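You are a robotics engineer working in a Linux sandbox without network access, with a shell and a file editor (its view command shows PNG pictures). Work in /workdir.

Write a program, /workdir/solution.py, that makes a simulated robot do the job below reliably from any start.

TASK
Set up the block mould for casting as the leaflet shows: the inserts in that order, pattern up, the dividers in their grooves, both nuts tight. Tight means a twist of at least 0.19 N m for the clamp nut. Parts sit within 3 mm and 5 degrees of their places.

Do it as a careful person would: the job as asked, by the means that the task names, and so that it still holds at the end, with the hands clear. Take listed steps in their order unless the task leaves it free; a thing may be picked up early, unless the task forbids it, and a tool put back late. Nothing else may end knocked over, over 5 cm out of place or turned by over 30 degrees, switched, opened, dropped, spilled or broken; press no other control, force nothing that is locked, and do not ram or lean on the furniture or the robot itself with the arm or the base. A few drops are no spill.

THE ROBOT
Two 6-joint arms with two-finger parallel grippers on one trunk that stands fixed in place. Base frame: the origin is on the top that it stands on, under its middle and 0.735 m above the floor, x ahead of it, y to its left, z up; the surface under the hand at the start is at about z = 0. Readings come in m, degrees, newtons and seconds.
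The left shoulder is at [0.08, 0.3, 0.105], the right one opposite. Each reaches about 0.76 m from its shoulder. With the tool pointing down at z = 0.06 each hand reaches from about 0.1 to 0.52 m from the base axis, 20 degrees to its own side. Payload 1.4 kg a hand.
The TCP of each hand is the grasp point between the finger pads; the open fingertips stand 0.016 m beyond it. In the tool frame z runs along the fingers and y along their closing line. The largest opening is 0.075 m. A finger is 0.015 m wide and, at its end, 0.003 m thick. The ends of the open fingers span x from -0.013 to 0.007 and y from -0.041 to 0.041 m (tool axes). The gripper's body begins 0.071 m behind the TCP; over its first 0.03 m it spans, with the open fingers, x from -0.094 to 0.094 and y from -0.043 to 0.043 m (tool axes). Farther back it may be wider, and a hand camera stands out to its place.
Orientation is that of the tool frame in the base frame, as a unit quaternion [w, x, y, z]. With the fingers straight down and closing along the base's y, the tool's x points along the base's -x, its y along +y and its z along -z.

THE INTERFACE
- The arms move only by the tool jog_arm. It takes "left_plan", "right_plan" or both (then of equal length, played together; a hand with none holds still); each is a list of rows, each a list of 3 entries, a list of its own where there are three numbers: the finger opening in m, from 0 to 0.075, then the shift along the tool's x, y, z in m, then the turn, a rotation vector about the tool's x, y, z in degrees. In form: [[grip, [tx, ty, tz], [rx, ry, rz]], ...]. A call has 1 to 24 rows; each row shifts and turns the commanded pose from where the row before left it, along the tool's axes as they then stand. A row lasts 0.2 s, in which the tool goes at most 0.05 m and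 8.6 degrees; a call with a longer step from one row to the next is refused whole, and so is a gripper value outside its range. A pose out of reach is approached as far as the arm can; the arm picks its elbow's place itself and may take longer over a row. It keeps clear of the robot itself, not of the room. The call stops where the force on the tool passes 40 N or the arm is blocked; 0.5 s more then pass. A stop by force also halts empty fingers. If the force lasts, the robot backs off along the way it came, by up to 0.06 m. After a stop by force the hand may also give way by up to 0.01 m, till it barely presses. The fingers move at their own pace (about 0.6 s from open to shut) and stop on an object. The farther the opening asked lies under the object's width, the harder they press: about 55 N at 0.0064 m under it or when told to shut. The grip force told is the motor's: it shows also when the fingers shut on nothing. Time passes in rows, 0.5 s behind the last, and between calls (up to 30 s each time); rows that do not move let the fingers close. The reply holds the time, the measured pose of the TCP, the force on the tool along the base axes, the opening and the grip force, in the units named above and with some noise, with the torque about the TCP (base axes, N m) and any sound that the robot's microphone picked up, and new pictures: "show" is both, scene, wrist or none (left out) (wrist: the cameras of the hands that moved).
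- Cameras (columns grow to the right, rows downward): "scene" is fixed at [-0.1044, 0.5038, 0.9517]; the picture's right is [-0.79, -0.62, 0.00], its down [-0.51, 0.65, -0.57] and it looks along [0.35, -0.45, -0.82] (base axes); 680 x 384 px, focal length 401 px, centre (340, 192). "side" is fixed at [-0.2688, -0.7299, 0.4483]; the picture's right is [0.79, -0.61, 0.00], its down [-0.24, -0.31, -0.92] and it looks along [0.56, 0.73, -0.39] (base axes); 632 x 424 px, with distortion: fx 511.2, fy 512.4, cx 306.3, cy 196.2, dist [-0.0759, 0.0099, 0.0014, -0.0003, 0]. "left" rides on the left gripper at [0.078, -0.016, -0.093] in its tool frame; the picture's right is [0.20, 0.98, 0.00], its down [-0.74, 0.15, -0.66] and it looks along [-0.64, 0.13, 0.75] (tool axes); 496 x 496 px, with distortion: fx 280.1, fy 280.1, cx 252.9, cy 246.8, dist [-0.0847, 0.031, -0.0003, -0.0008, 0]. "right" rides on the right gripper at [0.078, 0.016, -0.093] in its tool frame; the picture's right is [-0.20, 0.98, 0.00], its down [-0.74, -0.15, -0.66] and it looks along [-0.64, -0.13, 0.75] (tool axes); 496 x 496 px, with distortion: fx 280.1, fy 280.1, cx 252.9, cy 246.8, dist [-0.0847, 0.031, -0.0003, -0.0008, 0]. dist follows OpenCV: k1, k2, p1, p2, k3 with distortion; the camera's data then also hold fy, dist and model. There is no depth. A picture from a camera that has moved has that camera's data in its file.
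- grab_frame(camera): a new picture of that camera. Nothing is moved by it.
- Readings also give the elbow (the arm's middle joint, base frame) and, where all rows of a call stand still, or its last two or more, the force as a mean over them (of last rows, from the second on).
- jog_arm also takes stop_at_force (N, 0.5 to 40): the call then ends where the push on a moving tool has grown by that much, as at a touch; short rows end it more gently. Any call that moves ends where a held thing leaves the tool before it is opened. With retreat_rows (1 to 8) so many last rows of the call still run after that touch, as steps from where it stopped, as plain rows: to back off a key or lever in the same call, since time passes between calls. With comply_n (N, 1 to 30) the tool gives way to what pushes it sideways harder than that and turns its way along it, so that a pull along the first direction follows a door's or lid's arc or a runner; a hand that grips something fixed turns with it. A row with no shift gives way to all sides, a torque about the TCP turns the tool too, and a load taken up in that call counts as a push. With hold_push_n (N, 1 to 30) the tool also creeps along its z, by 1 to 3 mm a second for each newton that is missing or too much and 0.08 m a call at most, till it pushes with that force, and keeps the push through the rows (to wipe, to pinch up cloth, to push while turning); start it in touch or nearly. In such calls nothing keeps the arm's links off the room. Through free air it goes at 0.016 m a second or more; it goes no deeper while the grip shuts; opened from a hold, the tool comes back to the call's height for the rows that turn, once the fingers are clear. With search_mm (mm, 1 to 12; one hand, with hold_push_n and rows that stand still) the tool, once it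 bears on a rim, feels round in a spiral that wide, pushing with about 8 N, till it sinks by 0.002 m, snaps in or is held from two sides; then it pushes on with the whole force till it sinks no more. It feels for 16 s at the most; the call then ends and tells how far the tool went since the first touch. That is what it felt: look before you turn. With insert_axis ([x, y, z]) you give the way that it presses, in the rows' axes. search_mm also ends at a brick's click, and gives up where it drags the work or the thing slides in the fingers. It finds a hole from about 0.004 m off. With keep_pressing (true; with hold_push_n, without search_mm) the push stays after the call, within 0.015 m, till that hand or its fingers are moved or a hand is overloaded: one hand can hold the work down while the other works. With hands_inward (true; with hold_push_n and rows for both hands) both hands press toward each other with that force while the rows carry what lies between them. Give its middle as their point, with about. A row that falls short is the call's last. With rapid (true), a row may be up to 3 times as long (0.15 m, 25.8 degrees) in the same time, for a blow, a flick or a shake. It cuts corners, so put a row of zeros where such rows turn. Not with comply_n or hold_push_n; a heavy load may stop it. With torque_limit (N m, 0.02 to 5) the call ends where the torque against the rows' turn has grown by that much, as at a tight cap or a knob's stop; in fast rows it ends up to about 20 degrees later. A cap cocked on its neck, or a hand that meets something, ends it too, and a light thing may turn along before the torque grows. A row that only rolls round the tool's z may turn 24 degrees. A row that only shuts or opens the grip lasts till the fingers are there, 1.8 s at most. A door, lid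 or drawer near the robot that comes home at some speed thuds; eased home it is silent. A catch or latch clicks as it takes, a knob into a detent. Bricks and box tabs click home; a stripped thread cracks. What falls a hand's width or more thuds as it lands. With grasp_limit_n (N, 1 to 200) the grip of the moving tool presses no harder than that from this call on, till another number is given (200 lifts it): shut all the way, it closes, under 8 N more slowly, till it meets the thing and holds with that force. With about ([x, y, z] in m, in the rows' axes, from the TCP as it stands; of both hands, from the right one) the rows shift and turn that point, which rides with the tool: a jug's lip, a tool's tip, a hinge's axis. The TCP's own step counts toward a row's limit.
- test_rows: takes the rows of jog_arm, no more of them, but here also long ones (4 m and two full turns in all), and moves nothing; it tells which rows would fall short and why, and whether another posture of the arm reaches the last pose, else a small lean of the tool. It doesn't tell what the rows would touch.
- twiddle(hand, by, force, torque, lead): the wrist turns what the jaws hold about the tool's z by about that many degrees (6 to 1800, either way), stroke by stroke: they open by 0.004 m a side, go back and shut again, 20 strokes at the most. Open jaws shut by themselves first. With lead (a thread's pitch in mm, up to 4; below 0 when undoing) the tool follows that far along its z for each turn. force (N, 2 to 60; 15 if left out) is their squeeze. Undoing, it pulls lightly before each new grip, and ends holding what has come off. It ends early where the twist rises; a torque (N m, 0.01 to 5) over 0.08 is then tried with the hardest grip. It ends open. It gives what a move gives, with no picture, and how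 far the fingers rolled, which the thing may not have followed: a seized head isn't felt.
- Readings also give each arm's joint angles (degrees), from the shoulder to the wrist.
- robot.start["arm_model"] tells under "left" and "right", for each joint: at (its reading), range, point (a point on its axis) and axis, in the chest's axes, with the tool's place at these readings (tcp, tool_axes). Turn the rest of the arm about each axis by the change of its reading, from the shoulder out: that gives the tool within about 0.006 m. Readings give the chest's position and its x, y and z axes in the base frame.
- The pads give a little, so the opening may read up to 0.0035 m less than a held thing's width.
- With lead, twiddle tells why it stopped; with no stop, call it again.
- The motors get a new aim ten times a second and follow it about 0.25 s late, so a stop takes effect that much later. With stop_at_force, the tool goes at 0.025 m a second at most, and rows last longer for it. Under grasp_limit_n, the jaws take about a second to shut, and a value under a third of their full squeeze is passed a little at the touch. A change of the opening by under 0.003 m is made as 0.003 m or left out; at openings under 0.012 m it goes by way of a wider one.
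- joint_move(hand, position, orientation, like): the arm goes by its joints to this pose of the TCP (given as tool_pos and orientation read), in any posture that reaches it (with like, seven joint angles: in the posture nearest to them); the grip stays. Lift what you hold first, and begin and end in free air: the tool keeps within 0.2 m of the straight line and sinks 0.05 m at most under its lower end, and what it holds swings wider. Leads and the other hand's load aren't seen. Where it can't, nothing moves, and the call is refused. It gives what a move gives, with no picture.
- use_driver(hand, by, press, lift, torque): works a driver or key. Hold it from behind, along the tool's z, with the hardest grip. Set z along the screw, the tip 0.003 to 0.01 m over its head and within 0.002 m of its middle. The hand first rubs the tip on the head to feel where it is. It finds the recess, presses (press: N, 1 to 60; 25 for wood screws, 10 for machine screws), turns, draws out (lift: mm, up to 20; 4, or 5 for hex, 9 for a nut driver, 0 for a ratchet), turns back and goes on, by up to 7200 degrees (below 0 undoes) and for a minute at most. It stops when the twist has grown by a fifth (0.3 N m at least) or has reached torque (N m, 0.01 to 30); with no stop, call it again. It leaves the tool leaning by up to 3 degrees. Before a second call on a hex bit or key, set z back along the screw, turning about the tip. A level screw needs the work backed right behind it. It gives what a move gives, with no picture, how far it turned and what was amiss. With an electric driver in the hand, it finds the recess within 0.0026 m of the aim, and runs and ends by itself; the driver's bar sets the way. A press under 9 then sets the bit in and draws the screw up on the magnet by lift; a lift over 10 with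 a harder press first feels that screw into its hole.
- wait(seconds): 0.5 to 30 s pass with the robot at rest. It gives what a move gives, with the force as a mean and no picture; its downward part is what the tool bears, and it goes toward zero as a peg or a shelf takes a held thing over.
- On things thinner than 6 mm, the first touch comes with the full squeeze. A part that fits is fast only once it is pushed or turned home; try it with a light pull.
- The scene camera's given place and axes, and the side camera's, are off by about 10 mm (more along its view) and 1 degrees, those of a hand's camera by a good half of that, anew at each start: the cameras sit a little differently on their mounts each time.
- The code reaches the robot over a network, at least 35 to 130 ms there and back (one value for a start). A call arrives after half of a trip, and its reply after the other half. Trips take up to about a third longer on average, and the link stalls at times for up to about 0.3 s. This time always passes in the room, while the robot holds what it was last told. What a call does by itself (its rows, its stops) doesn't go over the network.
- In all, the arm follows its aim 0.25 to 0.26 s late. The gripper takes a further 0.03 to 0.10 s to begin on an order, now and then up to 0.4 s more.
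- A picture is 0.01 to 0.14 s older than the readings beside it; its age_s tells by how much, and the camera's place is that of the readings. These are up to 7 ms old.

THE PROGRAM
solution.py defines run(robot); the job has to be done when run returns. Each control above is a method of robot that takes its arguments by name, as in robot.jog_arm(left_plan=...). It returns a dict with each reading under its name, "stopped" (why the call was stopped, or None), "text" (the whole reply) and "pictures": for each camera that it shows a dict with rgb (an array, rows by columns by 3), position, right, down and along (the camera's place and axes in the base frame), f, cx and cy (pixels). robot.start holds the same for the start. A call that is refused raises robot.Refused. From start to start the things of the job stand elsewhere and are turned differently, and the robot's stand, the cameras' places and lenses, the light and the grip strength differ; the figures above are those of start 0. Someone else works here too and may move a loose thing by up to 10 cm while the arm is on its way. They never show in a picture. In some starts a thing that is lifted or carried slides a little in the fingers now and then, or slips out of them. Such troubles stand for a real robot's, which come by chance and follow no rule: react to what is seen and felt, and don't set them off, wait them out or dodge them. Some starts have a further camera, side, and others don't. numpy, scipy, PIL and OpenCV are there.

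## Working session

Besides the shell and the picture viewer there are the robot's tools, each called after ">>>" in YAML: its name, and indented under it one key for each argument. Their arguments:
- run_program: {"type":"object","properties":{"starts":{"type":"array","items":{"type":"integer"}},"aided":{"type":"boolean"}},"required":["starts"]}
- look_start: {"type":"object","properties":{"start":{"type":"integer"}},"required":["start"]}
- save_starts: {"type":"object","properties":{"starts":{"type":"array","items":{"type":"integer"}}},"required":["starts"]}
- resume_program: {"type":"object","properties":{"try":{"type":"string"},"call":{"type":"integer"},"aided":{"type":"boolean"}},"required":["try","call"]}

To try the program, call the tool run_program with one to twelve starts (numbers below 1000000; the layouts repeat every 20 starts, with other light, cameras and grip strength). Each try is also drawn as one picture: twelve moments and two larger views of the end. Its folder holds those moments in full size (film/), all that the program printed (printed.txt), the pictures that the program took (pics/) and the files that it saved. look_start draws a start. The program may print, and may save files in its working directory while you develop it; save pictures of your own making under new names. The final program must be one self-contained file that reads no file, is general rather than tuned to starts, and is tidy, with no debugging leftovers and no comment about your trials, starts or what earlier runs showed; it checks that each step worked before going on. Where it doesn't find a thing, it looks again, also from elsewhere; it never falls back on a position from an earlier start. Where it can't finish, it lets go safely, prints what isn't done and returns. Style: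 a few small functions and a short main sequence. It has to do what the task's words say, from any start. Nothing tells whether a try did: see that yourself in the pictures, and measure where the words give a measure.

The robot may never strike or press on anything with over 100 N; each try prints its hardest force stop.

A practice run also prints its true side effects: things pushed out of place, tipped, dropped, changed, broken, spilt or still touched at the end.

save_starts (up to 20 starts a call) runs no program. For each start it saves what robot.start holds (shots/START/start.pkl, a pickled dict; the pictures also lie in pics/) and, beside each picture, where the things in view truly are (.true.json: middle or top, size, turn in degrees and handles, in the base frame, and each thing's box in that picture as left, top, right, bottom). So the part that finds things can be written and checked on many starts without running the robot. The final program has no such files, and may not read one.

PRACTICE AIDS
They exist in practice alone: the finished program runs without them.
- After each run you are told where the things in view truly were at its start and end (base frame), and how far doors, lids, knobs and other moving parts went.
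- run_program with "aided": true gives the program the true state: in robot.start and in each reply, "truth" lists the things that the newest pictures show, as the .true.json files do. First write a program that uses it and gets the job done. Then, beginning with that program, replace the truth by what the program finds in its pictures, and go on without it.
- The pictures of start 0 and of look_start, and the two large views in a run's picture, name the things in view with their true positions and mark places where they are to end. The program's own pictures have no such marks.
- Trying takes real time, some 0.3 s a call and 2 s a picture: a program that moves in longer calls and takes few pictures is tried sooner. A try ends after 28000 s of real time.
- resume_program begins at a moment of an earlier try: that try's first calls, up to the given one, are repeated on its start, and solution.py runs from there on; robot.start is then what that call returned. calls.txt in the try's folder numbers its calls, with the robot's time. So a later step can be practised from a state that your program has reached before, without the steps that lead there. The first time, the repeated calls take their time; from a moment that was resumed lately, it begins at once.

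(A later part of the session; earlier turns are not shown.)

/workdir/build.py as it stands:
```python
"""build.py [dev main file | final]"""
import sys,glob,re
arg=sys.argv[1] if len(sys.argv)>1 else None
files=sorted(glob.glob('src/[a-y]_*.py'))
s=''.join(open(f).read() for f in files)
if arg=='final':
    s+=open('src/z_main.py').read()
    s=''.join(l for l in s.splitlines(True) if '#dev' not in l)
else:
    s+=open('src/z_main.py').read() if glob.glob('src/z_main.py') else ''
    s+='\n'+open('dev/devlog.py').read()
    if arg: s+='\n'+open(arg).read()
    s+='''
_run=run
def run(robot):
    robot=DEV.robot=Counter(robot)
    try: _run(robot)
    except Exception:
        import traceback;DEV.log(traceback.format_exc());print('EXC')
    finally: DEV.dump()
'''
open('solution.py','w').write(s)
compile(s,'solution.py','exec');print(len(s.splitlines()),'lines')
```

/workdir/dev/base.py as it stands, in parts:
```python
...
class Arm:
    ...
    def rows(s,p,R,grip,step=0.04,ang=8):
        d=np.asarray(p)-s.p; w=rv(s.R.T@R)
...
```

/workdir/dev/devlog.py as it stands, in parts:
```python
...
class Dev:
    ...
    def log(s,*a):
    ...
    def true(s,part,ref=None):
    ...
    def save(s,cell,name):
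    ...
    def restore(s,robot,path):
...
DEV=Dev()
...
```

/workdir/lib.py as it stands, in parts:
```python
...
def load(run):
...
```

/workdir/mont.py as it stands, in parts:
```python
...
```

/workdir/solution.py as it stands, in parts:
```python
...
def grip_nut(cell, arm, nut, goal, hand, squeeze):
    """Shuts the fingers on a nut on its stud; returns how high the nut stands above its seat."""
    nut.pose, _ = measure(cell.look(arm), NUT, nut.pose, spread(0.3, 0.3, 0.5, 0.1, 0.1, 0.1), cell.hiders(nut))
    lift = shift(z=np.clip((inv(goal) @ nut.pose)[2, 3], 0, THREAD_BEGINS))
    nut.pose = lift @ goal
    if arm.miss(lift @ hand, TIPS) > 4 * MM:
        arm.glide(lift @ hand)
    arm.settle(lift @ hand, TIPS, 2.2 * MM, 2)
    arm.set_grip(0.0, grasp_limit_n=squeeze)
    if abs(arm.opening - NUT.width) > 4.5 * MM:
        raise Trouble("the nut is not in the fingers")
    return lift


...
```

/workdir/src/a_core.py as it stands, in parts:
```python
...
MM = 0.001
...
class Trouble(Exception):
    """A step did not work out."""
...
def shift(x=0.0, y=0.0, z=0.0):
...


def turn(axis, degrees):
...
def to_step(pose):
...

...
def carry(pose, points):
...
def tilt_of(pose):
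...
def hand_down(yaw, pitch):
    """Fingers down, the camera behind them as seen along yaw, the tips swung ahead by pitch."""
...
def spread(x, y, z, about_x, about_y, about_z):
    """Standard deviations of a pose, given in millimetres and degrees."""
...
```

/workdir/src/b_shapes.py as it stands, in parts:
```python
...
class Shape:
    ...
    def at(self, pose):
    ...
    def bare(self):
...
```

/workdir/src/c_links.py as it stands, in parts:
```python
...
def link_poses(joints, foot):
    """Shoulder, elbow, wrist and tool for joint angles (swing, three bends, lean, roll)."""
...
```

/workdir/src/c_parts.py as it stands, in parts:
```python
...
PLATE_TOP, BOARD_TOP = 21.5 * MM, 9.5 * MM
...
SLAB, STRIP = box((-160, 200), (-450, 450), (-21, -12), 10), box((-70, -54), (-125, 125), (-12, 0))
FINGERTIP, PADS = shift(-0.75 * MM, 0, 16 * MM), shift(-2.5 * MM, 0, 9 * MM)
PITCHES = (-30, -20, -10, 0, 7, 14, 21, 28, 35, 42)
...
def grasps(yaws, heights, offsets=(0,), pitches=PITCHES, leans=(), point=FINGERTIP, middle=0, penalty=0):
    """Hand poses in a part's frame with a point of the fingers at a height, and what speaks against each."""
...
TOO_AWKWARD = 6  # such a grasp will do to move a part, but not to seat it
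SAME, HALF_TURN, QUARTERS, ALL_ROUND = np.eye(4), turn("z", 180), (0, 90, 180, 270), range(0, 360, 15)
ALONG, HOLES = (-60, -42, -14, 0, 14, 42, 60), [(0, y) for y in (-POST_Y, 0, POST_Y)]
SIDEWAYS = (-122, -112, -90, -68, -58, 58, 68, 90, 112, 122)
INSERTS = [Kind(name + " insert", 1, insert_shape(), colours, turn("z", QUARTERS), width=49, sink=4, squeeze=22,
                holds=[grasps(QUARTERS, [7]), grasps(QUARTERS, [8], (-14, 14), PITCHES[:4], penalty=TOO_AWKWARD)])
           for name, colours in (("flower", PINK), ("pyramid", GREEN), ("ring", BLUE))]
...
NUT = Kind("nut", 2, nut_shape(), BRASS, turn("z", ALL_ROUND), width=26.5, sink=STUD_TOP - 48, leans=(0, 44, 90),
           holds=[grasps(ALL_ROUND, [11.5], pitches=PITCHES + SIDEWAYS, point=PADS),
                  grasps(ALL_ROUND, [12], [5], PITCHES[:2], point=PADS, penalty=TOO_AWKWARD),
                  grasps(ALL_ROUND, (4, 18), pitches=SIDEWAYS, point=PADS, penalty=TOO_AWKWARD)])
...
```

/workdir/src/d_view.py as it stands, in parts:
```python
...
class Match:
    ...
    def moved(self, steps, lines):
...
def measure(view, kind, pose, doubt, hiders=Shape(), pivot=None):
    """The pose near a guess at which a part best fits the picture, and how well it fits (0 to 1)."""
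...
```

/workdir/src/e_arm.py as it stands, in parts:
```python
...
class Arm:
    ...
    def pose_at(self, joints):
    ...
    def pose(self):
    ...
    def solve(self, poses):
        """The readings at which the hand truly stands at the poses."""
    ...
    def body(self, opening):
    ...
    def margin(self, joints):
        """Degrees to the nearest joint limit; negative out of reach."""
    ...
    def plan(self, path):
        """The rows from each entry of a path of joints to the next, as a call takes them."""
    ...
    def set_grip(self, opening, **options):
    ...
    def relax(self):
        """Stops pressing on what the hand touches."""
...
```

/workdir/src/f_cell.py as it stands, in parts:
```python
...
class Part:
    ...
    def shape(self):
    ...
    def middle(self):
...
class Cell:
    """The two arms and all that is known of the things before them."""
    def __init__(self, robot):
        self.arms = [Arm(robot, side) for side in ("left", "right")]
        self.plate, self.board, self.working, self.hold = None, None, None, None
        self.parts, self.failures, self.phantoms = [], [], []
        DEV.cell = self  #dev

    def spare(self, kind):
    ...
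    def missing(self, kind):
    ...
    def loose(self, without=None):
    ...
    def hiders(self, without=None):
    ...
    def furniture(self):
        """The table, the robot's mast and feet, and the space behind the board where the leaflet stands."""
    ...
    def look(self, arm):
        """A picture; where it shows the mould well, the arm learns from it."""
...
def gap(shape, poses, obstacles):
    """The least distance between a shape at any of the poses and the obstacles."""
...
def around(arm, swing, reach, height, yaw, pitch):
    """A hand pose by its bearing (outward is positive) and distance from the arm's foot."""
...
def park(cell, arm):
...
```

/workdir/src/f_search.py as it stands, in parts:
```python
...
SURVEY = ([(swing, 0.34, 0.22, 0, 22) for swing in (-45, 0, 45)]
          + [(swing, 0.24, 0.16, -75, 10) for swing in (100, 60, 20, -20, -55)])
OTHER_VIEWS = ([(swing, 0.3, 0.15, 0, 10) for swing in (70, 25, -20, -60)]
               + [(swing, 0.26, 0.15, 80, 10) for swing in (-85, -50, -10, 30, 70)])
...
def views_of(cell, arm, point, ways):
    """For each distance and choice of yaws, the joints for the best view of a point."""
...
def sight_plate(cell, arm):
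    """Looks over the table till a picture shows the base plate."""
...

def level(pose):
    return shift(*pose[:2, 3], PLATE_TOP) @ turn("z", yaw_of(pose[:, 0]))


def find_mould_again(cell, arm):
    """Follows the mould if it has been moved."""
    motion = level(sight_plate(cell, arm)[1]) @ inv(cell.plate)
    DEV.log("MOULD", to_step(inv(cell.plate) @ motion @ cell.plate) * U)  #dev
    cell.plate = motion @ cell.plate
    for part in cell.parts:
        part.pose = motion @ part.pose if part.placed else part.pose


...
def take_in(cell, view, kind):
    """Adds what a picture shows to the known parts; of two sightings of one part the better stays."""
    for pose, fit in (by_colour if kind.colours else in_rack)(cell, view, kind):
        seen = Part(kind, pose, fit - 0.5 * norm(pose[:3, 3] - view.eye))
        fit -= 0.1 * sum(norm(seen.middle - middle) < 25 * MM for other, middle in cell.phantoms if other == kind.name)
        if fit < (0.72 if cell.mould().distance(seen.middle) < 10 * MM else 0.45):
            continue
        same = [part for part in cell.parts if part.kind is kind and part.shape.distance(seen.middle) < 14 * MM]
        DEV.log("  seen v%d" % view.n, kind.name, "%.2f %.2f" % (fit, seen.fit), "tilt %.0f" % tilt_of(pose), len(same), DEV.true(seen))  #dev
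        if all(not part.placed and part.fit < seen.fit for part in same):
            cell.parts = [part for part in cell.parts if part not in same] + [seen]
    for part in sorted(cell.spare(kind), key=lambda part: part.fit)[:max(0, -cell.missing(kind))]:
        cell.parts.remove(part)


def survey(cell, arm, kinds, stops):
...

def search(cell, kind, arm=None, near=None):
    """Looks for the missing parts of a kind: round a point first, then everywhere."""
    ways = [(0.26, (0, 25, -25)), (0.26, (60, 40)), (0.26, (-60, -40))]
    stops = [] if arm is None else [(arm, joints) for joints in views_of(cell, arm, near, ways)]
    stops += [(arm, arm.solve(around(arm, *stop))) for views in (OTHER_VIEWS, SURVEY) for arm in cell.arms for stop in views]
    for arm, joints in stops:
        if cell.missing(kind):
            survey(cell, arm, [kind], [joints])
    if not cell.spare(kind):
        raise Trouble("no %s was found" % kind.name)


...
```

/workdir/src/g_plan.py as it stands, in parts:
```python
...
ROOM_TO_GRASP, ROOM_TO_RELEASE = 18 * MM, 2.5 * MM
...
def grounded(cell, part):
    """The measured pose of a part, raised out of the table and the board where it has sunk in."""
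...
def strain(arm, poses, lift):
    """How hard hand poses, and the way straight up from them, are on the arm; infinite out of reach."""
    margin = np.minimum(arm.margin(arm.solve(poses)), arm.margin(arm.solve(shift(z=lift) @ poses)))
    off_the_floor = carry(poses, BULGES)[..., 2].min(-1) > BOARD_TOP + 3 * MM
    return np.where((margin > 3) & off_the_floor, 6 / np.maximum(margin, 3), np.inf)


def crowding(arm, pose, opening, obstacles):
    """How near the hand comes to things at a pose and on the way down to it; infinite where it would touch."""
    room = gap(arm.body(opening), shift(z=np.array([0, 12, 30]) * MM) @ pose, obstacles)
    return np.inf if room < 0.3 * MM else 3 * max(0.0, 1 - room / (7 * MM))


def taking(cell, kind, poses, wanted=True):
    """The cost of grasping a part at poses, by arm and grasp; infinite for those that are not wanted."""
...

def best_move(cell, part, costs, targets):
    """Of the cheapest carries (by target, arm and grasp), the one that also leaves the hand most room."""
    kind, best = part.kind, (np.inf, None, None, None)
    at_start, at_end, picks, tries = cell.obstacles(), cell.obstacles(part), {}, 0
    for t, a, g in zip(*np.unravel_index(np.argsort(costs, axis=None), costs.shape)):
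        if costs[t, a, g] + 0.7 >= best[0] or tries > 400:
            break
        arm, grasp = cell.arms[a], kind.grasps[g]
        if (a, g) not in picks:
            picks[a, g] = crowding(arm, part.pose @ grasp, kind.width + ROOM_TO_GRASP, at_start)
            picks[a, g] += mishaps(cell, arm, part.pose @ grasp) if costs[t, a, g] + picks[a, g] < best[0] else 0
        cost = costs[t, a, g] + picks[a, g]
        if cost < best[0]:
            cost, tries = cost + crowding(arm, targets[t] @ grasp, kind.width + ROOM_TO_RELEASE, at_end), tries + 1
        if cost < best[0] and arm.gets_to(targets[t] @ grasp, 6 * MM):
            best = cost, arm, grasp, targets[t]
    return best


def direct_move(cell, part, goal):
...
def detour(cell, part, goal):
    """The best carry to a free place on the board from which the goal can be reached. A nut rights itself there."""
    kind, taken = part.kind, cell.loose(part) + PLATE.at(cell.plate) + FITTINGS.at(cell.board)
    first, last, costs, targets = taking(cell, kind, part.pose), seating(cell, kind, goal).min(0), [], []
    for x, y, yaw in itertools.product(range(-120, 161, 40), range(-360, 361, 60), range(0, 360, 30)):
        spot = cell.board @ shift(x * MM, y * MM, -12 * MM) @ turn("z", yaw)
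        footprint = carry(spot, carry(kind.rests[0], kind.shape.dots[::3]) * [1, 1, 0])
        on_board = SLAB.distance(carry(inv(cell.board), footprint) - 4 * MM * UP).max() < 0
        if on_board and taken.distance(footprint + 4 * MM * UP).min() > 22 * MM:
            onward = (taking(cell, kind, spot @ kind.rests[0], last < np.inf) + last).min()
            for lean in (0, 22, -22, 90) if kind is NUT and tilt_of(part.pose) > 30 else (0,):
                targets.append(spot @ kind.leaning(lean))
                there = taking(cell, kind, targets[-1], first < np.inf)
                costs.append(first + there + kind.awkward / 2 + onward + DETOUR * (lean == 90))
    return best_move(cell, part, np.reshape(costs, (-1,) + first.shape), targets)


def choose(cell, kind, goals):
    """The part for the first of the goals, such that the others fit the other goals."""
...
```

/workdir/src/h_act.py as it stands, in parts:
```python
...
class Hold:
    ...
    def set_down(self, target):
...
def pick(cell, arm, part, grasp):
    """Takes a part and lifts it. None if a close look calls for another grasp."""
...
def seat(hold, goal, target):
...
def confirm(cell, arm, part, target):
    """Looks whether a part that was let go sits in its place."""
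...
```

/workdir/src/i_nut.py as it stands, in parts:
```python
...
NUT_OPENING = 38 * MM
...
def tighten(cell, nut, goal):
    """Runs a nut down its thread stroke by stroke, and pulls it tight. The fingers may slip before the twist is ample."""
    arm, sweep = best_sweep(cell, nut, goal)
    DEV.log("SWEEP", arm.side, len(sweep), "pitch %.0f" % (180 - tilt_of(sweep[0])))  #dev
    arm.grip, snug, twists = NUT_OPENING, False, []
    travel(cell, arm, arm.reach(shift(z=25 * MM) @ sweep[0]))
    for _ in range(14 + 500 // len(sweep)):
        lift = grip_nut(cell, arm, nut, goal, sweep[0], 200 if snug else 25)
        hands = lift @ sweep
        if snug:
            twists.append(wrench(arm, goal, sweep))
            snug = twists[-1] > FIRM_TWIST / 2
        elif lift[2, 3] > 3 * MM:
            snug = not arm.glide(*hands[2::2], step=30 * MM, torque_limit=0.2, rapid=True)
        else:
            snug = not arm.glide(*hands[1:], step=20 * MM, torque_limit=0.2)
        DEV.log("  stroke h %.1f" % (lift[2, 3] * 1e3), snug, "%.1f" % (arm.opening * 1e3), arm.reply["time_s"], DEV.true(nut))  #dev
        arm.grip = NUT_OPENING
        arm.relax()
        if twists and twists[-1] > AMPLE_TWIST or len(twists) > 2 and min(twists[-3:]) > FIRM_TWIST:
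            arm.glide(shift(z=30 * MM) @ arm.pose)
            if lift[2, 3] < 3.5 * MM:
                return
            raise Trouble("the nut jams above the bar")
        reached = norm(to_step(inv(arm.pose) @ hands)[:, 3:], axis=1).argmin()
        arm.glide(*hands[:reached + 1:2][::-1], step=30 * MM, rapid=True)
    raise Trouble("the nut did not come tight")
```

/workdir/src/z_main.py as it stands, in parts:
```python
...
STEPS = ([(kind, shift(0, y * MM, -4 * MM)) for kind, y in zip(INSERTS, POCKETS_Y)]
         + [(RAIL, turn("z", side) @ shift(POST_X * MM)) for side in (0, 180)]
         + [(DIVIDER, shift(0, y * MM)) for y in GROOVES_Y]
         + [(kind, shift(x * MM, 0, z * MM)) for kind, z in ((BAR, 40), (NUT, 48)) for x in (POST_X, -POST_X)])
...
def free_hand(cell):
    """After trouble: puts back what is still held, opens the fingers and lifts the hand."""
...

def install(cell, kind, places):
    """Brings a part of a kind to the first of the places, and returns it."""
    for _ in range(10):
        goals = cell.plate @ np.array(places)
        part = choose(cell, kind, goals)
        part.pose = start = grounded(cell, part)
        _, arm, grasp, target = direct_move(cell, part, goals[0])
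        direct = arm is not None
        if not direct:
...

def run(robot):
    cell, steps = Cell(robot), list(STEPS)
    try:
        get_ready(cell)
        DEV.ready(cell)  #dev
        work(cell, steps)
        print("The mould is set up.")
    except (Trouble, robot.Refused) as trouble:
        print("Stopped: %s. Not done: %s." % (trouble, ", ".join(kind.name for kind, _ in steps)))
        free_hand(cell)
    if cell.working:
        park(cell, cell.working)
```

```bash
cd /workdir && python3 - <<'E'
def sub(p,a,b):
    s=open(p).read();assert s.count(a)==1,(p,a,s.count(a));open(p,'w').write(s.replace(a,b))
def cut(p,a,b,new):
    s=open(p).read();i=s.index(a);j=s.index(b,i) if b else len(s);open(p,'w').write(s[:i]+new+s[j:])
sub('src/i_nut.py',"""        arm.grip = NUT_OPENING
        arm.relax()
""","""        arm.relax()
        arm.set_grip(NUT_OPENING)
""")
sub('src/f_search.py',"fit -= 0.1 * sum(","fit -= 0.06 * sum(")
cut('src/z_main.py','def install(','def run(','''def bring(cell, part, goal):
    """One attempt to seat a part or, where no grasp allows that, to move it to a better place."""
    part.pose = grounded(cell, part)
    _, arm, grasp, target = direct_move(cell, part, goal)
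    direct = arm is not None
    if not direct:
        _, arm, grasp, target = detour(cell, part, goal)
    DEV.log("PLAN", part.kind.name, direct, arm and arm.side, arm and to_step(grasp) * U, arm and to_step(target) * U)  #dev
    if arm is None:
        raise Trouble("the %s cannot be reached" % part.kind.name)
    cell.attempt = arm.side, part.pose @ grasp
    hold = pick(cell, arm, part, grasp)
    if hold and direct:
        seat(hold, goal, target)
        confirm(cell, arm, part, target)
    elif hold:
        hold.set_down(target)
        find_again(cell, part)


def install(cell, kind, places):
    """Brings a part of a kind to the first of the places, and returns it."""
    for _ in range(12):
        goals = cell.plate @ np.array(places)
        part = choose(cell, kind, goals)
        cell.attempt, middle = None, part.middle
        try:
            bring(cell, part, goals[0])
        except Trouble as trouble:
            DEV.log("TROUBLE", trouble, DEV.true(part))  #dev
            cell.failures += [cell.attempt] if cell.attempt else []
            cell.phantoms.append((kind.name, middle))
            free_hand(cell)
            find_mould_again(cell)
            find_again(cell, part)
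        if part.placed:
            return part
    raise Trouble("the %s could not be placed" % kind.name)


def fasten(cell, nut, place):
    """Tightens a nut. False if it has come off its stud."""
    for _ in range(3):
        nut.placed = False
        try:
            tighten(cell, nut, cell.plate @ place)
            nut.placed = True
            return True
        except Trouble as trouble:
            DEV.log("TROUBLE", trouble, DEV.true(nut))  #dev
            free_hand(cell)
        if measure(cell.look(cell.working), NUT, nut.pose, spread(1, 1, 3, 1, 1, 1), cell.hiders(nut))[1] < 0.3:
            find_again(cell, nut)
            return False
    raise Trouble("the nut could not be tightened")


def work(cell, steps):
    """Does the steps, and strikes each from the list when it is done."""
    for _ in range(len(steps) + 4):
        kind, place = steps[0]
        part = install(cell, kind, [place for other, place in steps if other is kind])
        if kind is not NUT or fasten(cell, part, place):
            steps.pop(0)
        DEV.save(cell, "%d %s" % (len(STEPS) - len(steps), kind.name))  #dev
        if not steps:
            return
    raise Trouble("the nut does not stay on its stud")


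''')
sub('src/f_search.py','''def find_mould_again(cell, arm):
    """Follows the mould if it has been moved."""
    motion = level(sight_plate(cell, arm)[1])''','''def find_mould_again(cell):
    """Follows the mould if it has been moved."""
    motion = level(sight_plate(cell, nearest_arm(cell, cell.plate[:3, 3]))[1])''')
sub('src/f_search.py','''def level(pose):''','''def nearest_arm(cell, point):
    """The arm to look at a point with; the one at work is favoured."""
    return min(cell.arms, key=lambda arm: norm(point[:2] - arm.stand) - 0.15 * (arm is cell.working))


def level(pose):''')
cut('src/f_search.py','def search(',None,'''def search(cell, kind, near=None):
    """Looks for the missing parts of a kind: round a point first, then everywhere."""
    arms, stops = cell.arms, []
    if near is not None:
        arm, ways = nearest_arm(cell, near), [(0.26, (0, 25, -25)), (0.26, (60, 40, 80)), (0.26, (-60, -40, -80))]
        arms, stops = sorted(arms, key=lambda other: other is not arm), [(arm, joints) for joints in views_of(cell, arm, near, ways)]
    for arm in arms:
        postures = [arm.solve(around(arm, *stop)) for stop in SURVEY + OTHER_VIEWS]
        if near is not None:
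            postures.sort(key=lambda joints: norm(carry(arm.pose_at(joints), np.array([[-0.02, 0, 0.17]])) - near))
        stops += [(arm, joints) for joints in postures]
    for arm, joints in stops:
        if cell.missing(kind):
            survey(cell, arm, [kind], [joints])
    if not cell.spare(kind):
        raise Trouble("no %s was found" % kind.name)


def find_again(cell, part):
    cell.parts = [other for other in cell.parts if other is not part]
    search(cell, part.kind, part.middle)
''')
sub('src/f_cell.py',"self.plate, self.board, self.working, self.hold = None, None, None, None","self.plate = self.board = self.working = self.hold = self.attempt = None")
E
python3 build.py && cat > dev/p1.py <<'E'
def run(robot):
    for run,ck in (('020_start8','ck412'),('020_start0','ck85'),('020_start7',None)):
        import glob
        c=DEV.restore(robot,'/workdir/runs/%s/%s.pkl'%(run,ck) if ck else sorted(glob.glob('/workdir/runs/%s/ck*.pkl'%run),key=len)[0]);c.phantoms=[];c.failures=[];c.attempt=None
        for a in c.arms: a.command=None
        for part in c.parts:
            if part.placed or min(norm(part.middle[:2]-f) for f in ([.06,.3],[.06,-.3],[0,0]))>.135: continue
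            P0=part.pose;goal=c.plate@[p for k,p in STEPS if k is part.kind][0]
            for d in (0,-.01,-.02):
                arm=nearest_arm(c,part.middle);u=np.r_[part.middle[:2]-arm.stand,0];part.pose=shift(*u/norm(u)*d)@P0;part.pose=grounded(c,part)
                t0=time.time();m=direct_move(c,part,goal);w='direct'
                if m[1] is None: m=detour(c,part,goal);w='detour'
                DEV.log(run,part.kind.name,'r %.0f'%(1e3*norm(part.middle[:2]-arm.stand)),w,'%.1f'%m[0],m[1] and (m[1].side,m[1].solve(part.pose@m[2]).round()),'%.0fs'%(time.time()-t0),robot.calls)
            part.pose=P0
E
python3 build.py dev/p1.py
```

```text
1690 lines
1705 lines
```

>>> run_program:
  starts: [8]
  aided: true

```text
start 8: the program ran to its end; ended at 26 s after 196 calls; force stops 0; side effects: none; picture: runs/022_start8/film.png
truly, at the start (base frame, m): flower insert middle [0.277, 0.255, 0.019], turned -13.0 degrees; pyramid insert middle [0.197, 0.481, 0.019], turned 20.0 degrees; ring insert middle [0.207, 0.036, 0.019], turned -93.0 degrees; grooved rail middle [0.352, 0.355, 0.029], turned -89.0 degrees; clamp bar middle [0.38, -0.24, 0.021], turned -91.0 degrees; grooved rail middle [0.448, 0.345, 0.029], turned -79.0 degrees; clamp bar middle [0.44, -0.24, 0.021], turned -89.0 degrees; divider middle [0.26, -0.155, 0.029], turned -90.0 degrees; divider middle [0.26, -0.2, 0.029], turned -90.0 degrees; divider middle [0.26, -0.245, 0.029], turned -90.0 degrees; divider middle [0.26, -0.29, 0.029], turned -90.0 degrees; clamp nut middle [0.146, -0.357, 0.013], turned -99.0 degrees; clamp nut middle [0.39, -0.4, 0.01], turned -10.0 degrees; mould base middle [0.33, 0.06, 0.045], turned -90.0 degrees; block mould work board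 middle [0.35, 0.06, 0.011], turned -90.0 degrees; leaflet middle [0.656, 0.045, 0.133], turned -90.0 degrees
truly, at the end (base frame, m): flower insert middle [0.277, 0.255, 0.019], turned -13.0 degrees; pyramid insert middle [0.197, 0.481, 0.019], turned 20.0 degrees; ring insert middle [0.207, 0.036, 0.019], turned -93.0 degrees; grooved rail middle [0.352, 0.355, 0.029], turned -89.0 degrees; clamp bar middle [0.38, -0.24, 0.021], turned -91.0 degrees; grooved rail middle [0.448, 0.345, 0.029], turned -79.0 degrees; clamp bar middle [0.44, -0.24, 0.021], turned -89.0 degrees; divider middle [0.26, -0.155, 0.029], turned -90.0 degrees; divider middle [0.26, -0.2, 0.029], turned -90.0 degrees; divider middle [0.26, -0.245, 0.029], turned -90.0 degrees; divider middle [0.26, -0.29, 0.029], turned -90.0 degrees; clamp nut middle [0.146, -0.357, 0.013], turned -99.0 degrees; clamp nut middle [0.39, -0.4, 0.01], turned -10.0 degrees; mould base middle [0.33, 0.06, 0.045], turned -90.0 degrees; block mould work board middle [0.35, 0.06, 0.011], turned -90.0 degrees; leaflet middle [0.656, 0.045, 0.133], turned -90.0 degrees
```

```bash
cd /workdir && cut -c1-170 runs/022_start8/log.txt
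```

```text
020_start8 nut r 99 detour inf None 8s 12
020_start8 nut r 89 detour inf None 9s 24
020_start8 nut r 79 detour inf None 8s 36
020_start0 pyramid insert r 135 detour inf None 3s 40
020_start0 pyramid insert r 125 detour 8.8 ('left', array([ -1.,   1., 140.,  65., -15.,  32.])) 6s 55
020_start0 pyramid insert r 115 detour 12.1 ('left', array([ -3.,  -1., 142.,  66., -15.,  31.])) 13s 91
020_start0 nut r 143 direct 3.0 ('right', array([-43., -27., 148.,  52.,  -1., -42.])) 4s 103
020_start0 nut r 133 direct 3.0 ('right', array([-42., -30., 150.,  53.,  -1., -41.])) 3s 110
020_start0 nut r 123 direct 3.6 ('right', array([-35., -21., 147.,  56.,   5., -34.])) 2s 117
020_start7 pyramid insert r 110 direct 7.6 ('left', array([ 45., -30., 151.,  60.,  17., -16.])) 2s 125
020_start7 pyramid insert r 100 detour 7.8 ('left', array([ 51.,  -5., 143.,  65.,  21.,  -3.])) 10s 160
020_start7 pyramid insert r 90 detour inf None 10s 192
020_start7 nut r 337 direct 5.6 ('left', array([-70.,   5., 126.,  51.,  35.,  95.])) 1s 193
020_start7 nut r 327 direct 5.6 ('left', array([-70.,   6., 124.,  51.,  35.,  94.])) 1s 194
020_start7 nut r 317 direct 5.4 ('left', array([-59.,   6., 134.,  39.,  30., -91.])) 1s 196
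```

```bash
cd /workdir && cat > t8.py <<'E'
from lib import *
exec(open('src/z_main.py').read())
for s,ck,kind in ((8,'ck412',NUT),(0,'ck85',INSERTS[1])):
  class Rb: start=pickle.load(open('shots/%d/start.pkl'%s,'rb'))
  c=DEV.restore(Rb,'runs/020_start%d/%s.pkl'%(s,ck))
  n=max(c.spare(kind),key=lambda p:tilt_of(p.pose));z=n.pose[2,3];n.pose=grounded(c,n);print('lift',n.pose[2,3]-z,n.middle*1e3)
  T=taking(c,kind,n.pose);rows=[]
  for a,g in zip(*np.where(T<np.inf)):
    arm=c.arms[a];H=n.pose@kind.grasps[g];B=arm.body(kind.width+ROOM_TO_GRASP)
    gs=[gap(B,H,o)*1e3 for o in (c.furniture(),SLAB.at(c.board),n.shape.bare(),c.loose(n))]
    rows.append((min(gs),arm.side,g,arm.solve(H).round(),np.round(gs),round(1e3*norm(H[:2,3]-arm.stand)),round(H[2,3]*1e3)))
  for r in sorted(rows,key=lambda r:-r[0])[:12]: print(*r[1:])
E
python3 t8.py
```

```text
lift 0.0 [ 145.52 -359.26   12.49]
right 778 [-23.   8. 138.  66.   7.  -9.] [   5.    6.    9. 1000.] 93 22
right 779 [-25.  -4. 142.  63.   5. -11.] [   5.   11.    9. 1000.] 91 22
right 251 [-25.  -2. 141.  63.   5. -11.] [   5.    8.    9. 1000.] 97 22
right 769 [-24.  -1. 139.  63.   5. -10.] [ 4.  6.  9. 78.] 103 22
right 250 [-23.   9. 136.  66.   6.  -8.] [   5.    4.    9. 1000.] 98 21
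right 768 [-22.  11. 134.  67.   6.  -8.] [ 5.  3.  9. 47.] 105 21
right 760 [-49. -19. 147.  62. -12. -37.] [  -1.   21.   10. 1000.] 90 21
right 232 [-47. -18. 146.  61. -12. -35.] [  -1.   16.   10. 1000.] 95 21
right 750 [-46. -16. 145.  60. -13. -34.] [ -1.  12.  10. 151.] 101 21
right 759 [-36.   2. 139.  66.  -3. -26.] [  -1.    8.   10. 1000.] 93 22
right 231 [-35.   3. 138.  66.  -4. -26.] [  -2.    8.   10. 1000.] 98 21
right 749 [-34.   5. 136.  66.  -4. -25.] [-2.  4. 10. 79.] 104 21
lift 0.002 [166.95 378.57   8.98]
left 61 [ 83. -22. 152.  61.  20. -58.] [ 7.  1.  9. 95.] 128 25
left 60 [ 91. -11. 151.  61.  26. -47.] [  7.   0.   9. 101.] 128 25
left 62 [ 71. -30. 152.  62.  12. -71.] [ 7. -0.  9. 95.] 129 25
left 46 [  5. -13. 142.  60.  -5.  42.] [ 8. -1.  9. 31.] 141 25
left 45 [ -0.  -3. 138.  63. -10.  36.] [ 8. -1.  9. 27.] 143 25
left 47 [ 12. -22. 146.  58.   1.  50.] [ 8. -1.  9. 48.] 140 24
left 59 [ 44. -33. 152.  63.   2. -98.] [ 8. -1.  9. 74.] 141 24
left 44 [ -4.   8. 133.  67. -14.  30.] [ 7. -1.  9. 12.] 144 25
left 58 [ 59. -33. 154.  61.  12. -84.] [ 7. -1.  9. 79.] 140 25
left 54 [ 40.  -5. 135.  61.   4. -12.] [ 8. -1.  9. 33.] 149 25
left 57 [ 72. -27. 155.  60.  21. -70.] [ 7. -1.  9. 81.] 138 25
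left 53 [ 42.   6. 129.  66.   6. -10.] [ 8. -1.  9. 29.] 152 25
```

```bash
cd /workdir && cat > dev/r2.py <<'E'
def run(robot):
    cell=Cell(robot);arm=cell.arms[1]
    park(cell,arm)
    def t(J,g):
        arm.grip=g
        x=robot.test_rows(**arm.plan(np.linspace(arm.command,J,9)))['text']
        return 'O' if 'every' in x else 'x' if 'no clear posture' in x else 'a'
    for r in (.095,.105,.115):
      for sw in (-33,10):
        DEV.log('r',r,sw)
        for pitch in (-40,-32,-24):
            s=''
            for g in (.03,.075):
                for yaw in range(-60,61,15):
                    P=shift(*arm.foot)@turn('z',sw)@shift(r,0,.021)@hand_down(yaw,pitch);J=arm.solve(P)
                    s+='.' if arm.margin(J)<0 else t(J,g)
                s+=' '
            DEV.log('%4d'%pitch,s)
    arm.grip=.04
    J=np.array([-22,11,134,67,6,-8.]);DEV.log(link_poses(J,arm.foot)[-1][:3,3],robot.test_rows(**arm.plan(np.linspace(arm.command,J,9)))['text'])
E
python3 build.py dev/r2.py
```

```text
1711 lines
```

>>> run_program:
  starts: [8]
  aided: true

```text
start 8: the program ran to its end; ended at 25 s after 327 calls; force stops 0; side effects: none; picture: runs/023_start8/film.png
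truly, at the start (base frame, m): flower insert middle [0.277, 0.255, 0.019], turned -13.0 degrees; pyramid insert middle [0.197, 0.481, 0.019], turned 20.0 degrees; ring insert middle [0.207, 0.036, 0.019], turned -93.0 degrees; grooved rail middle [0.352, 0.355, 0.029], turned -89.0 degrees; clamp bar middle [0.38, -0.24, 0.021], turned -91.0 degrees; grooved rail middle [0.448, 0.345, 0.029], turned -79.0 degrees; clamp bar middle [0.44, -0.24, 0.021], turned -89.0 degrees; divider middle [0.26, -0.155, 0.029], turned -90.0 degrees; divider middle [0.26, -0.2, 0.029], turned -90.0 degrees; divider middle [0.26, -0.245, 0.029], turned -90.0 degrees; divider middle [0.26, -0.29, 0.029], turned -90.0 degrees; clamp nut middle [0.146, -0.357, 0.013], turned -99.0 degrees; clamp nut middle [0.39, -0.4, 0.01], turned -10.0 degrees; mould base middle [0.33, 0.06, 0.045], turned -90.0 degrees; block mould work board middle [0.35, 0.06, 0.011], turned -90.0 degrees; leaflet middle [0.656, 0.045, 0.133], turned -90.0 degrees
truly, at the end (base frame, m): flower insert middle [0.277, 0.255, 0.019], turned -13.0 degrees; pyramid insert middle [0.197, 0.481, 0.019], turned 20.0 degrees; ring insert middle [0.207, 0.036, 0.019], turned -93.0 degrees; grooved rail middle [0.352, 0.355, 0.029], turned -89.0 degrees; clamp bar middle [0.38, -0.24, 0.021], turned -91.0 degrees; grooved rail middle [0.448, 0.345, 0.029], turned -79.0 degrees; clamp bar middle [0.44, -0.24, 0.021], turned -89.0 degrees; divider middle [0.26, -0.155, 0.029], turned -90.0 degrees; divider middle [0.26, -0.2, 0.029], turned -90.0 degrees; divider middle [0.26, -0.245, 0.029], turned -90.0 degrees; divider middle [0.26, -0.29, 0.029], turned -90.0 degrees; clamp nut middle [0.146, -0.357, 0.013], turned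 -99.0 degrees; clamp nut middle [0.39, -0.4, 0.01], turned -10.0 degrees; mould base middle [0.33, 0.06, 0.045], turned -90.0 degrees; block mould work board middle [0.35, 0.06, 0.011], turned -90.0 degrees; leaflet middle [0.656, 0.045, 0.133], turned -90.0 degrees
```

```bash
cd /workdir && grep -v travel runs/023_start8/log.txt | head -24 | pr -3 -t -w 100 -l 8; tail -1 runs/023_start8/log.txt
```

```text
r 0.095 -33			 r 0.105 -33			  r 0.115 -33
 -40 xxxOOOOOx xxxOOOOOx	  -40 xOOOOOOOO xOOOOOOOO	   -40 xOOOOOOOO xOOOOOOOO
 -32 xxxOxxxxx xxxOxxxxx	  -32 xxOOOOOxO xxOOOOOxO	   -32 xOOOOOOOO xOOOOOOOO
 -24 xxxxxxxxx xxxxxxxxx	  -24 xxOOxxxxO xxOOxxxxO	   -24 xOOOOxxOO xOOOOxxOO
r 0.095 10			 r 0.105 10			  r 0.115 10
 -40 OOOOOOOOx OOOOOOOOx	  -40 OOOOOOOOO OOOOOOOOO	   -40 OOOOOOOOO OOOOOOOOO
 -32 OOOOxxxxx OOOOxxxxx	  -32 OOOOOOOxO OOOOOOOxO	   -32 OOOOOOOOO OOOOOOOOO
 -24 OOOxxxxxx OOOxxxxxx	  -24 OOOOxxxxO OOOOxxxxO	   -24 OOOOOxxOO OOOOOxxOO
[ 0.14 -0.36  0.02] right hand would fall short: row 8 (row 8: the arm would meet the robot's body; short by 0.01 m and 3.0 degrees; no clear posture reaches the last pose from here; it does with the tool turned by [-7.0, 12.0, 6.0] degrees about the base axes)
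```

```bash
cd /workdir && python3 - <<'E'
def sub(p,a,b):
    s=open(p).read();assert s.count(a)==1,(p,a,s.count(a));open(p,'w').write(s.replace(a,b))
sub('src/c_parts.py',"SIDEWAYS = (-122, -112, -90, -68, -58, 58, 68, 90, 112, 122)","SIDEWAYS = tuple(side + lean for side in (-90, 90) for lean in (-39, -32, -22, 0, 22, 32, 39))")
sub('src/c_parts.py',"grasps(QUARTERS, [8], (-14, 14), PITCHES[:4], penalty=TOO_AWKWARD)","grasps(QUARTERS, [9], (-14, 0, 14), DRAWN_BACK, penalty=TOO_AWKWARD)")
sub('src/c_parts.py',"grasps(ALL_ROUND, [12], [5], PITCHES[:2], point=PADS, penalty=TOO_AWKWARD)","grasps(ALL_ROUND, [13], [-4], DRAWN_BACK, point=PADS, penalty=TOO_AWKWARD)")
sub('src/c_parts.py',"SIDEWAYS = ","DRAWN_BACK = (-38, -28, -14, 0)\nSIDEWAYS = ")
sub('src/g_plan.py',"> BOARD_TOP + 3 * MM","> 4 * MM")
sub('src/g_plan.py','''def crowding(arm, pose, opening, obstacles):''','''def crowding(arm, pose, opening, obstacles, least=0.3 * MM):''')
sub('src/g_plan.py',"return np.inf if room < 0.3 * MM else 3 * max(0.0, 1 - room / (7 * MM))","return np.inf if room < least else 3 * max(0.0, 1 - room / (7 * MM)) + 2 * max(0.0, -room / MM)")
sub('src/g_plan.py',"def best_move(cell, part, costs, targets):","def best_move(cell, part, costs, targets, least=0.3 * MM):")
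sub('src/g_plan.py',"kind.width + ROOM_TO_GRASP, at_start)","kind.width + ROOM_TO_GRASP, at_start, least)")
sub('src/g_plan.py',"(-1,) + first.shape), targets)","(-1,) + first.shape), targets, least=-3 * MM)")
E
python3 - <<'E'
import os;os.chdir('/workdir')
from lib import *
H=NUT.grasps[24*24];print(H@np.r_[0,0,0,1]*1e3,(H@PADS)[:3,3]*1e3,H[:3,2])
E
python3 build.py dev/p1.py
```

```text
[  -0.43    0.     21.63 1000.  ] [-4.  0. 13.] [-0.62  0.   -0.79]
1706 lines
```

>>> run_program:
  starts: [8]
  aided: true

```text
start 8: the program ran to its end; ended at 41 s after 384 calls; force stops 0; side effects: none; picture: runs/024_start8/film.png
truly, at the start (base frame, m): flower insert middle [0.277, 0.255, 0.019], turned -13.0 degrees; pyramid insert middle [0.197, 0.481, 0.019], turned 20.0 degrees; ring insert middle [0.207, 0.036, 0.019], turned -93.0 degrees; grooved rail middle [0.352, 0.355, 0.029], turned -89.0 degrees; clamp bar middle [0.38, -0.24, 0.021], turned -91.0 degrees; grooved rail middle [0.448, 0.345, 0.029], turned -79.0 degrees; clamp bar middle [0.44, -0.24, 0.021], turned -89.0 degrees; divider middle [0.26, -0.155, 0.029], turned -90.0 degrees; divider middle [0.26, -0.2, 0.029], turned -90.0 degrees; divider middle [0.26, -0.245, 0.029], turned -90.0 degrees; divider middle [0.26, -0.29, 0.029], turned -90.0 degrees; clamp nut middle [0.146, -0.357, 0.013], turned -99.0 degrees; clamp nut middle [0.39, -0.4, 0.01], turned -10.0 degrees; mould base middle [0.33, 0.06, 0.045], turned -90.0 degrees; block mould work board middle [0.35, 0.06, 0.011], turned -90.0 degrees; leaflet middle [0.656, 0.045, 0.133], turned -90.0 degrees
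truly, at the end (base frame, m): flower insert middle [0.277, 0.255, 0.019], turned -13.0 degrees; pyramid insert middle [0.197, 0.481, 0.019], turned 20.0 degrees; ring insert middle [0.207, 0.036, 0.019], turned -93.0 degrees; grooved rail middle [0.352, 0.355, 0.029], turned -89.0 degrees; clamp bar middle [0.38, -0.24, 0.021], turned -91.0 degrees; grooved rail middle [0.448, 0.345, 0.029], turned -79.0 degrees; clamp bar middle [0.44, -0.24, 0.021], turned -89.0 degrees; divider middle [0.26, -0.155, 0.029], turned -90.0 degrees; divider middle [0.26, -0.2, 0.029], turned -90.0 degrees; divider middle [0.26, -0.245, 0.029], turned -90.0 degrees; divider middle [0.26, -0.29, 0.029], turned -90.0 degrees; clamp nut middle [0.146, -0.357, 0.013], turned -99.0 degrees; clamp nut middle [0.39, -0.4, 0.01], turned -10.0 degrees; mould base middle [0.33, 0.06, 0.045], turned -90.0 degrees; block mould work board middle [0.35, 0.06, 0.011], turned -90.0 degrees; leaflet middle [0.656, 0.045, 0.133], turned -90.0 degrees
```

```bash
cd /workdir && cut -c1-170 runs/024_start8/log.txt
```

```text
020_start8 nut r 99 detour 31.0 ('right', array([-30.,  14., 132.,  69.,  -2., -22.])) 18s 40
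020_start8 nut r 89 detour 35.0 ('right', array([-30.,  13., 134.,  69.,  -2., -22.])) 16s 73
020_start8 nut r 79 detour inf None 14s 105
020_start0 pyramid insert r 135 detour 7.4 ('left', array([ 12., -22., 146.,  58.,   1.,  50.])) 7s 129
020_start0 pyramid insert r 125 detour 7.4 ('left', array([ 39., -19., 143.,  57.,   2., -14.])) 14s 169
020_start0 pyramid insert r 115 detour 7.8 ('left', array([ -0., -13., 143.,  63.,  -7.,  36.])) 26s 244
020_start0 nut r 143 direct 3.0 ('right', array([-43., -27., 148.,  52.,  -1., -42.])) 4s 256
020_start0 nut r 133 direct 3.0 ('right', array([-42., -30., 150.,  53.,  -1., -41.])) 3s 263
020_start0 nut r 123 direct 3.6 ('right', array([-35., -21., 147.,  56.,   5., -34.])) 2s 270
020_start7 pyramid insert r 110 direct 7.6 ('left', array([ 45., -30., 151.,  60.,  17., -16.])) 3s 278
020_start7 pyramid insert r 100 detour 7.4 ('left', array([ 52.,   8., 136.,  68.,  21.,   1.])) 16s 331
020_start7 pyramid insert r 90 detour 11.5 ('left', array([ 54.,   6., 138.,  69.,  20.,   3.])) 16s 380
020_start7 nut r 337 direct 5.6 ('left', array([-70.,   5., 126.,  51.,  35.,  95.])) 1s 381
020_start7 nut r 327 direct 5.6 ('left', array([-70.,   6., 124.,  51.,  35.,  94.])) 1s 382
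020_start7 nut r 317 direct 5.4 ('left', array([-59.,   6., 134.,  39.,  30., -91.])) 2s 384
```

```bash
cd /workdir && python3 build.py
```

```text
1691 lines
```

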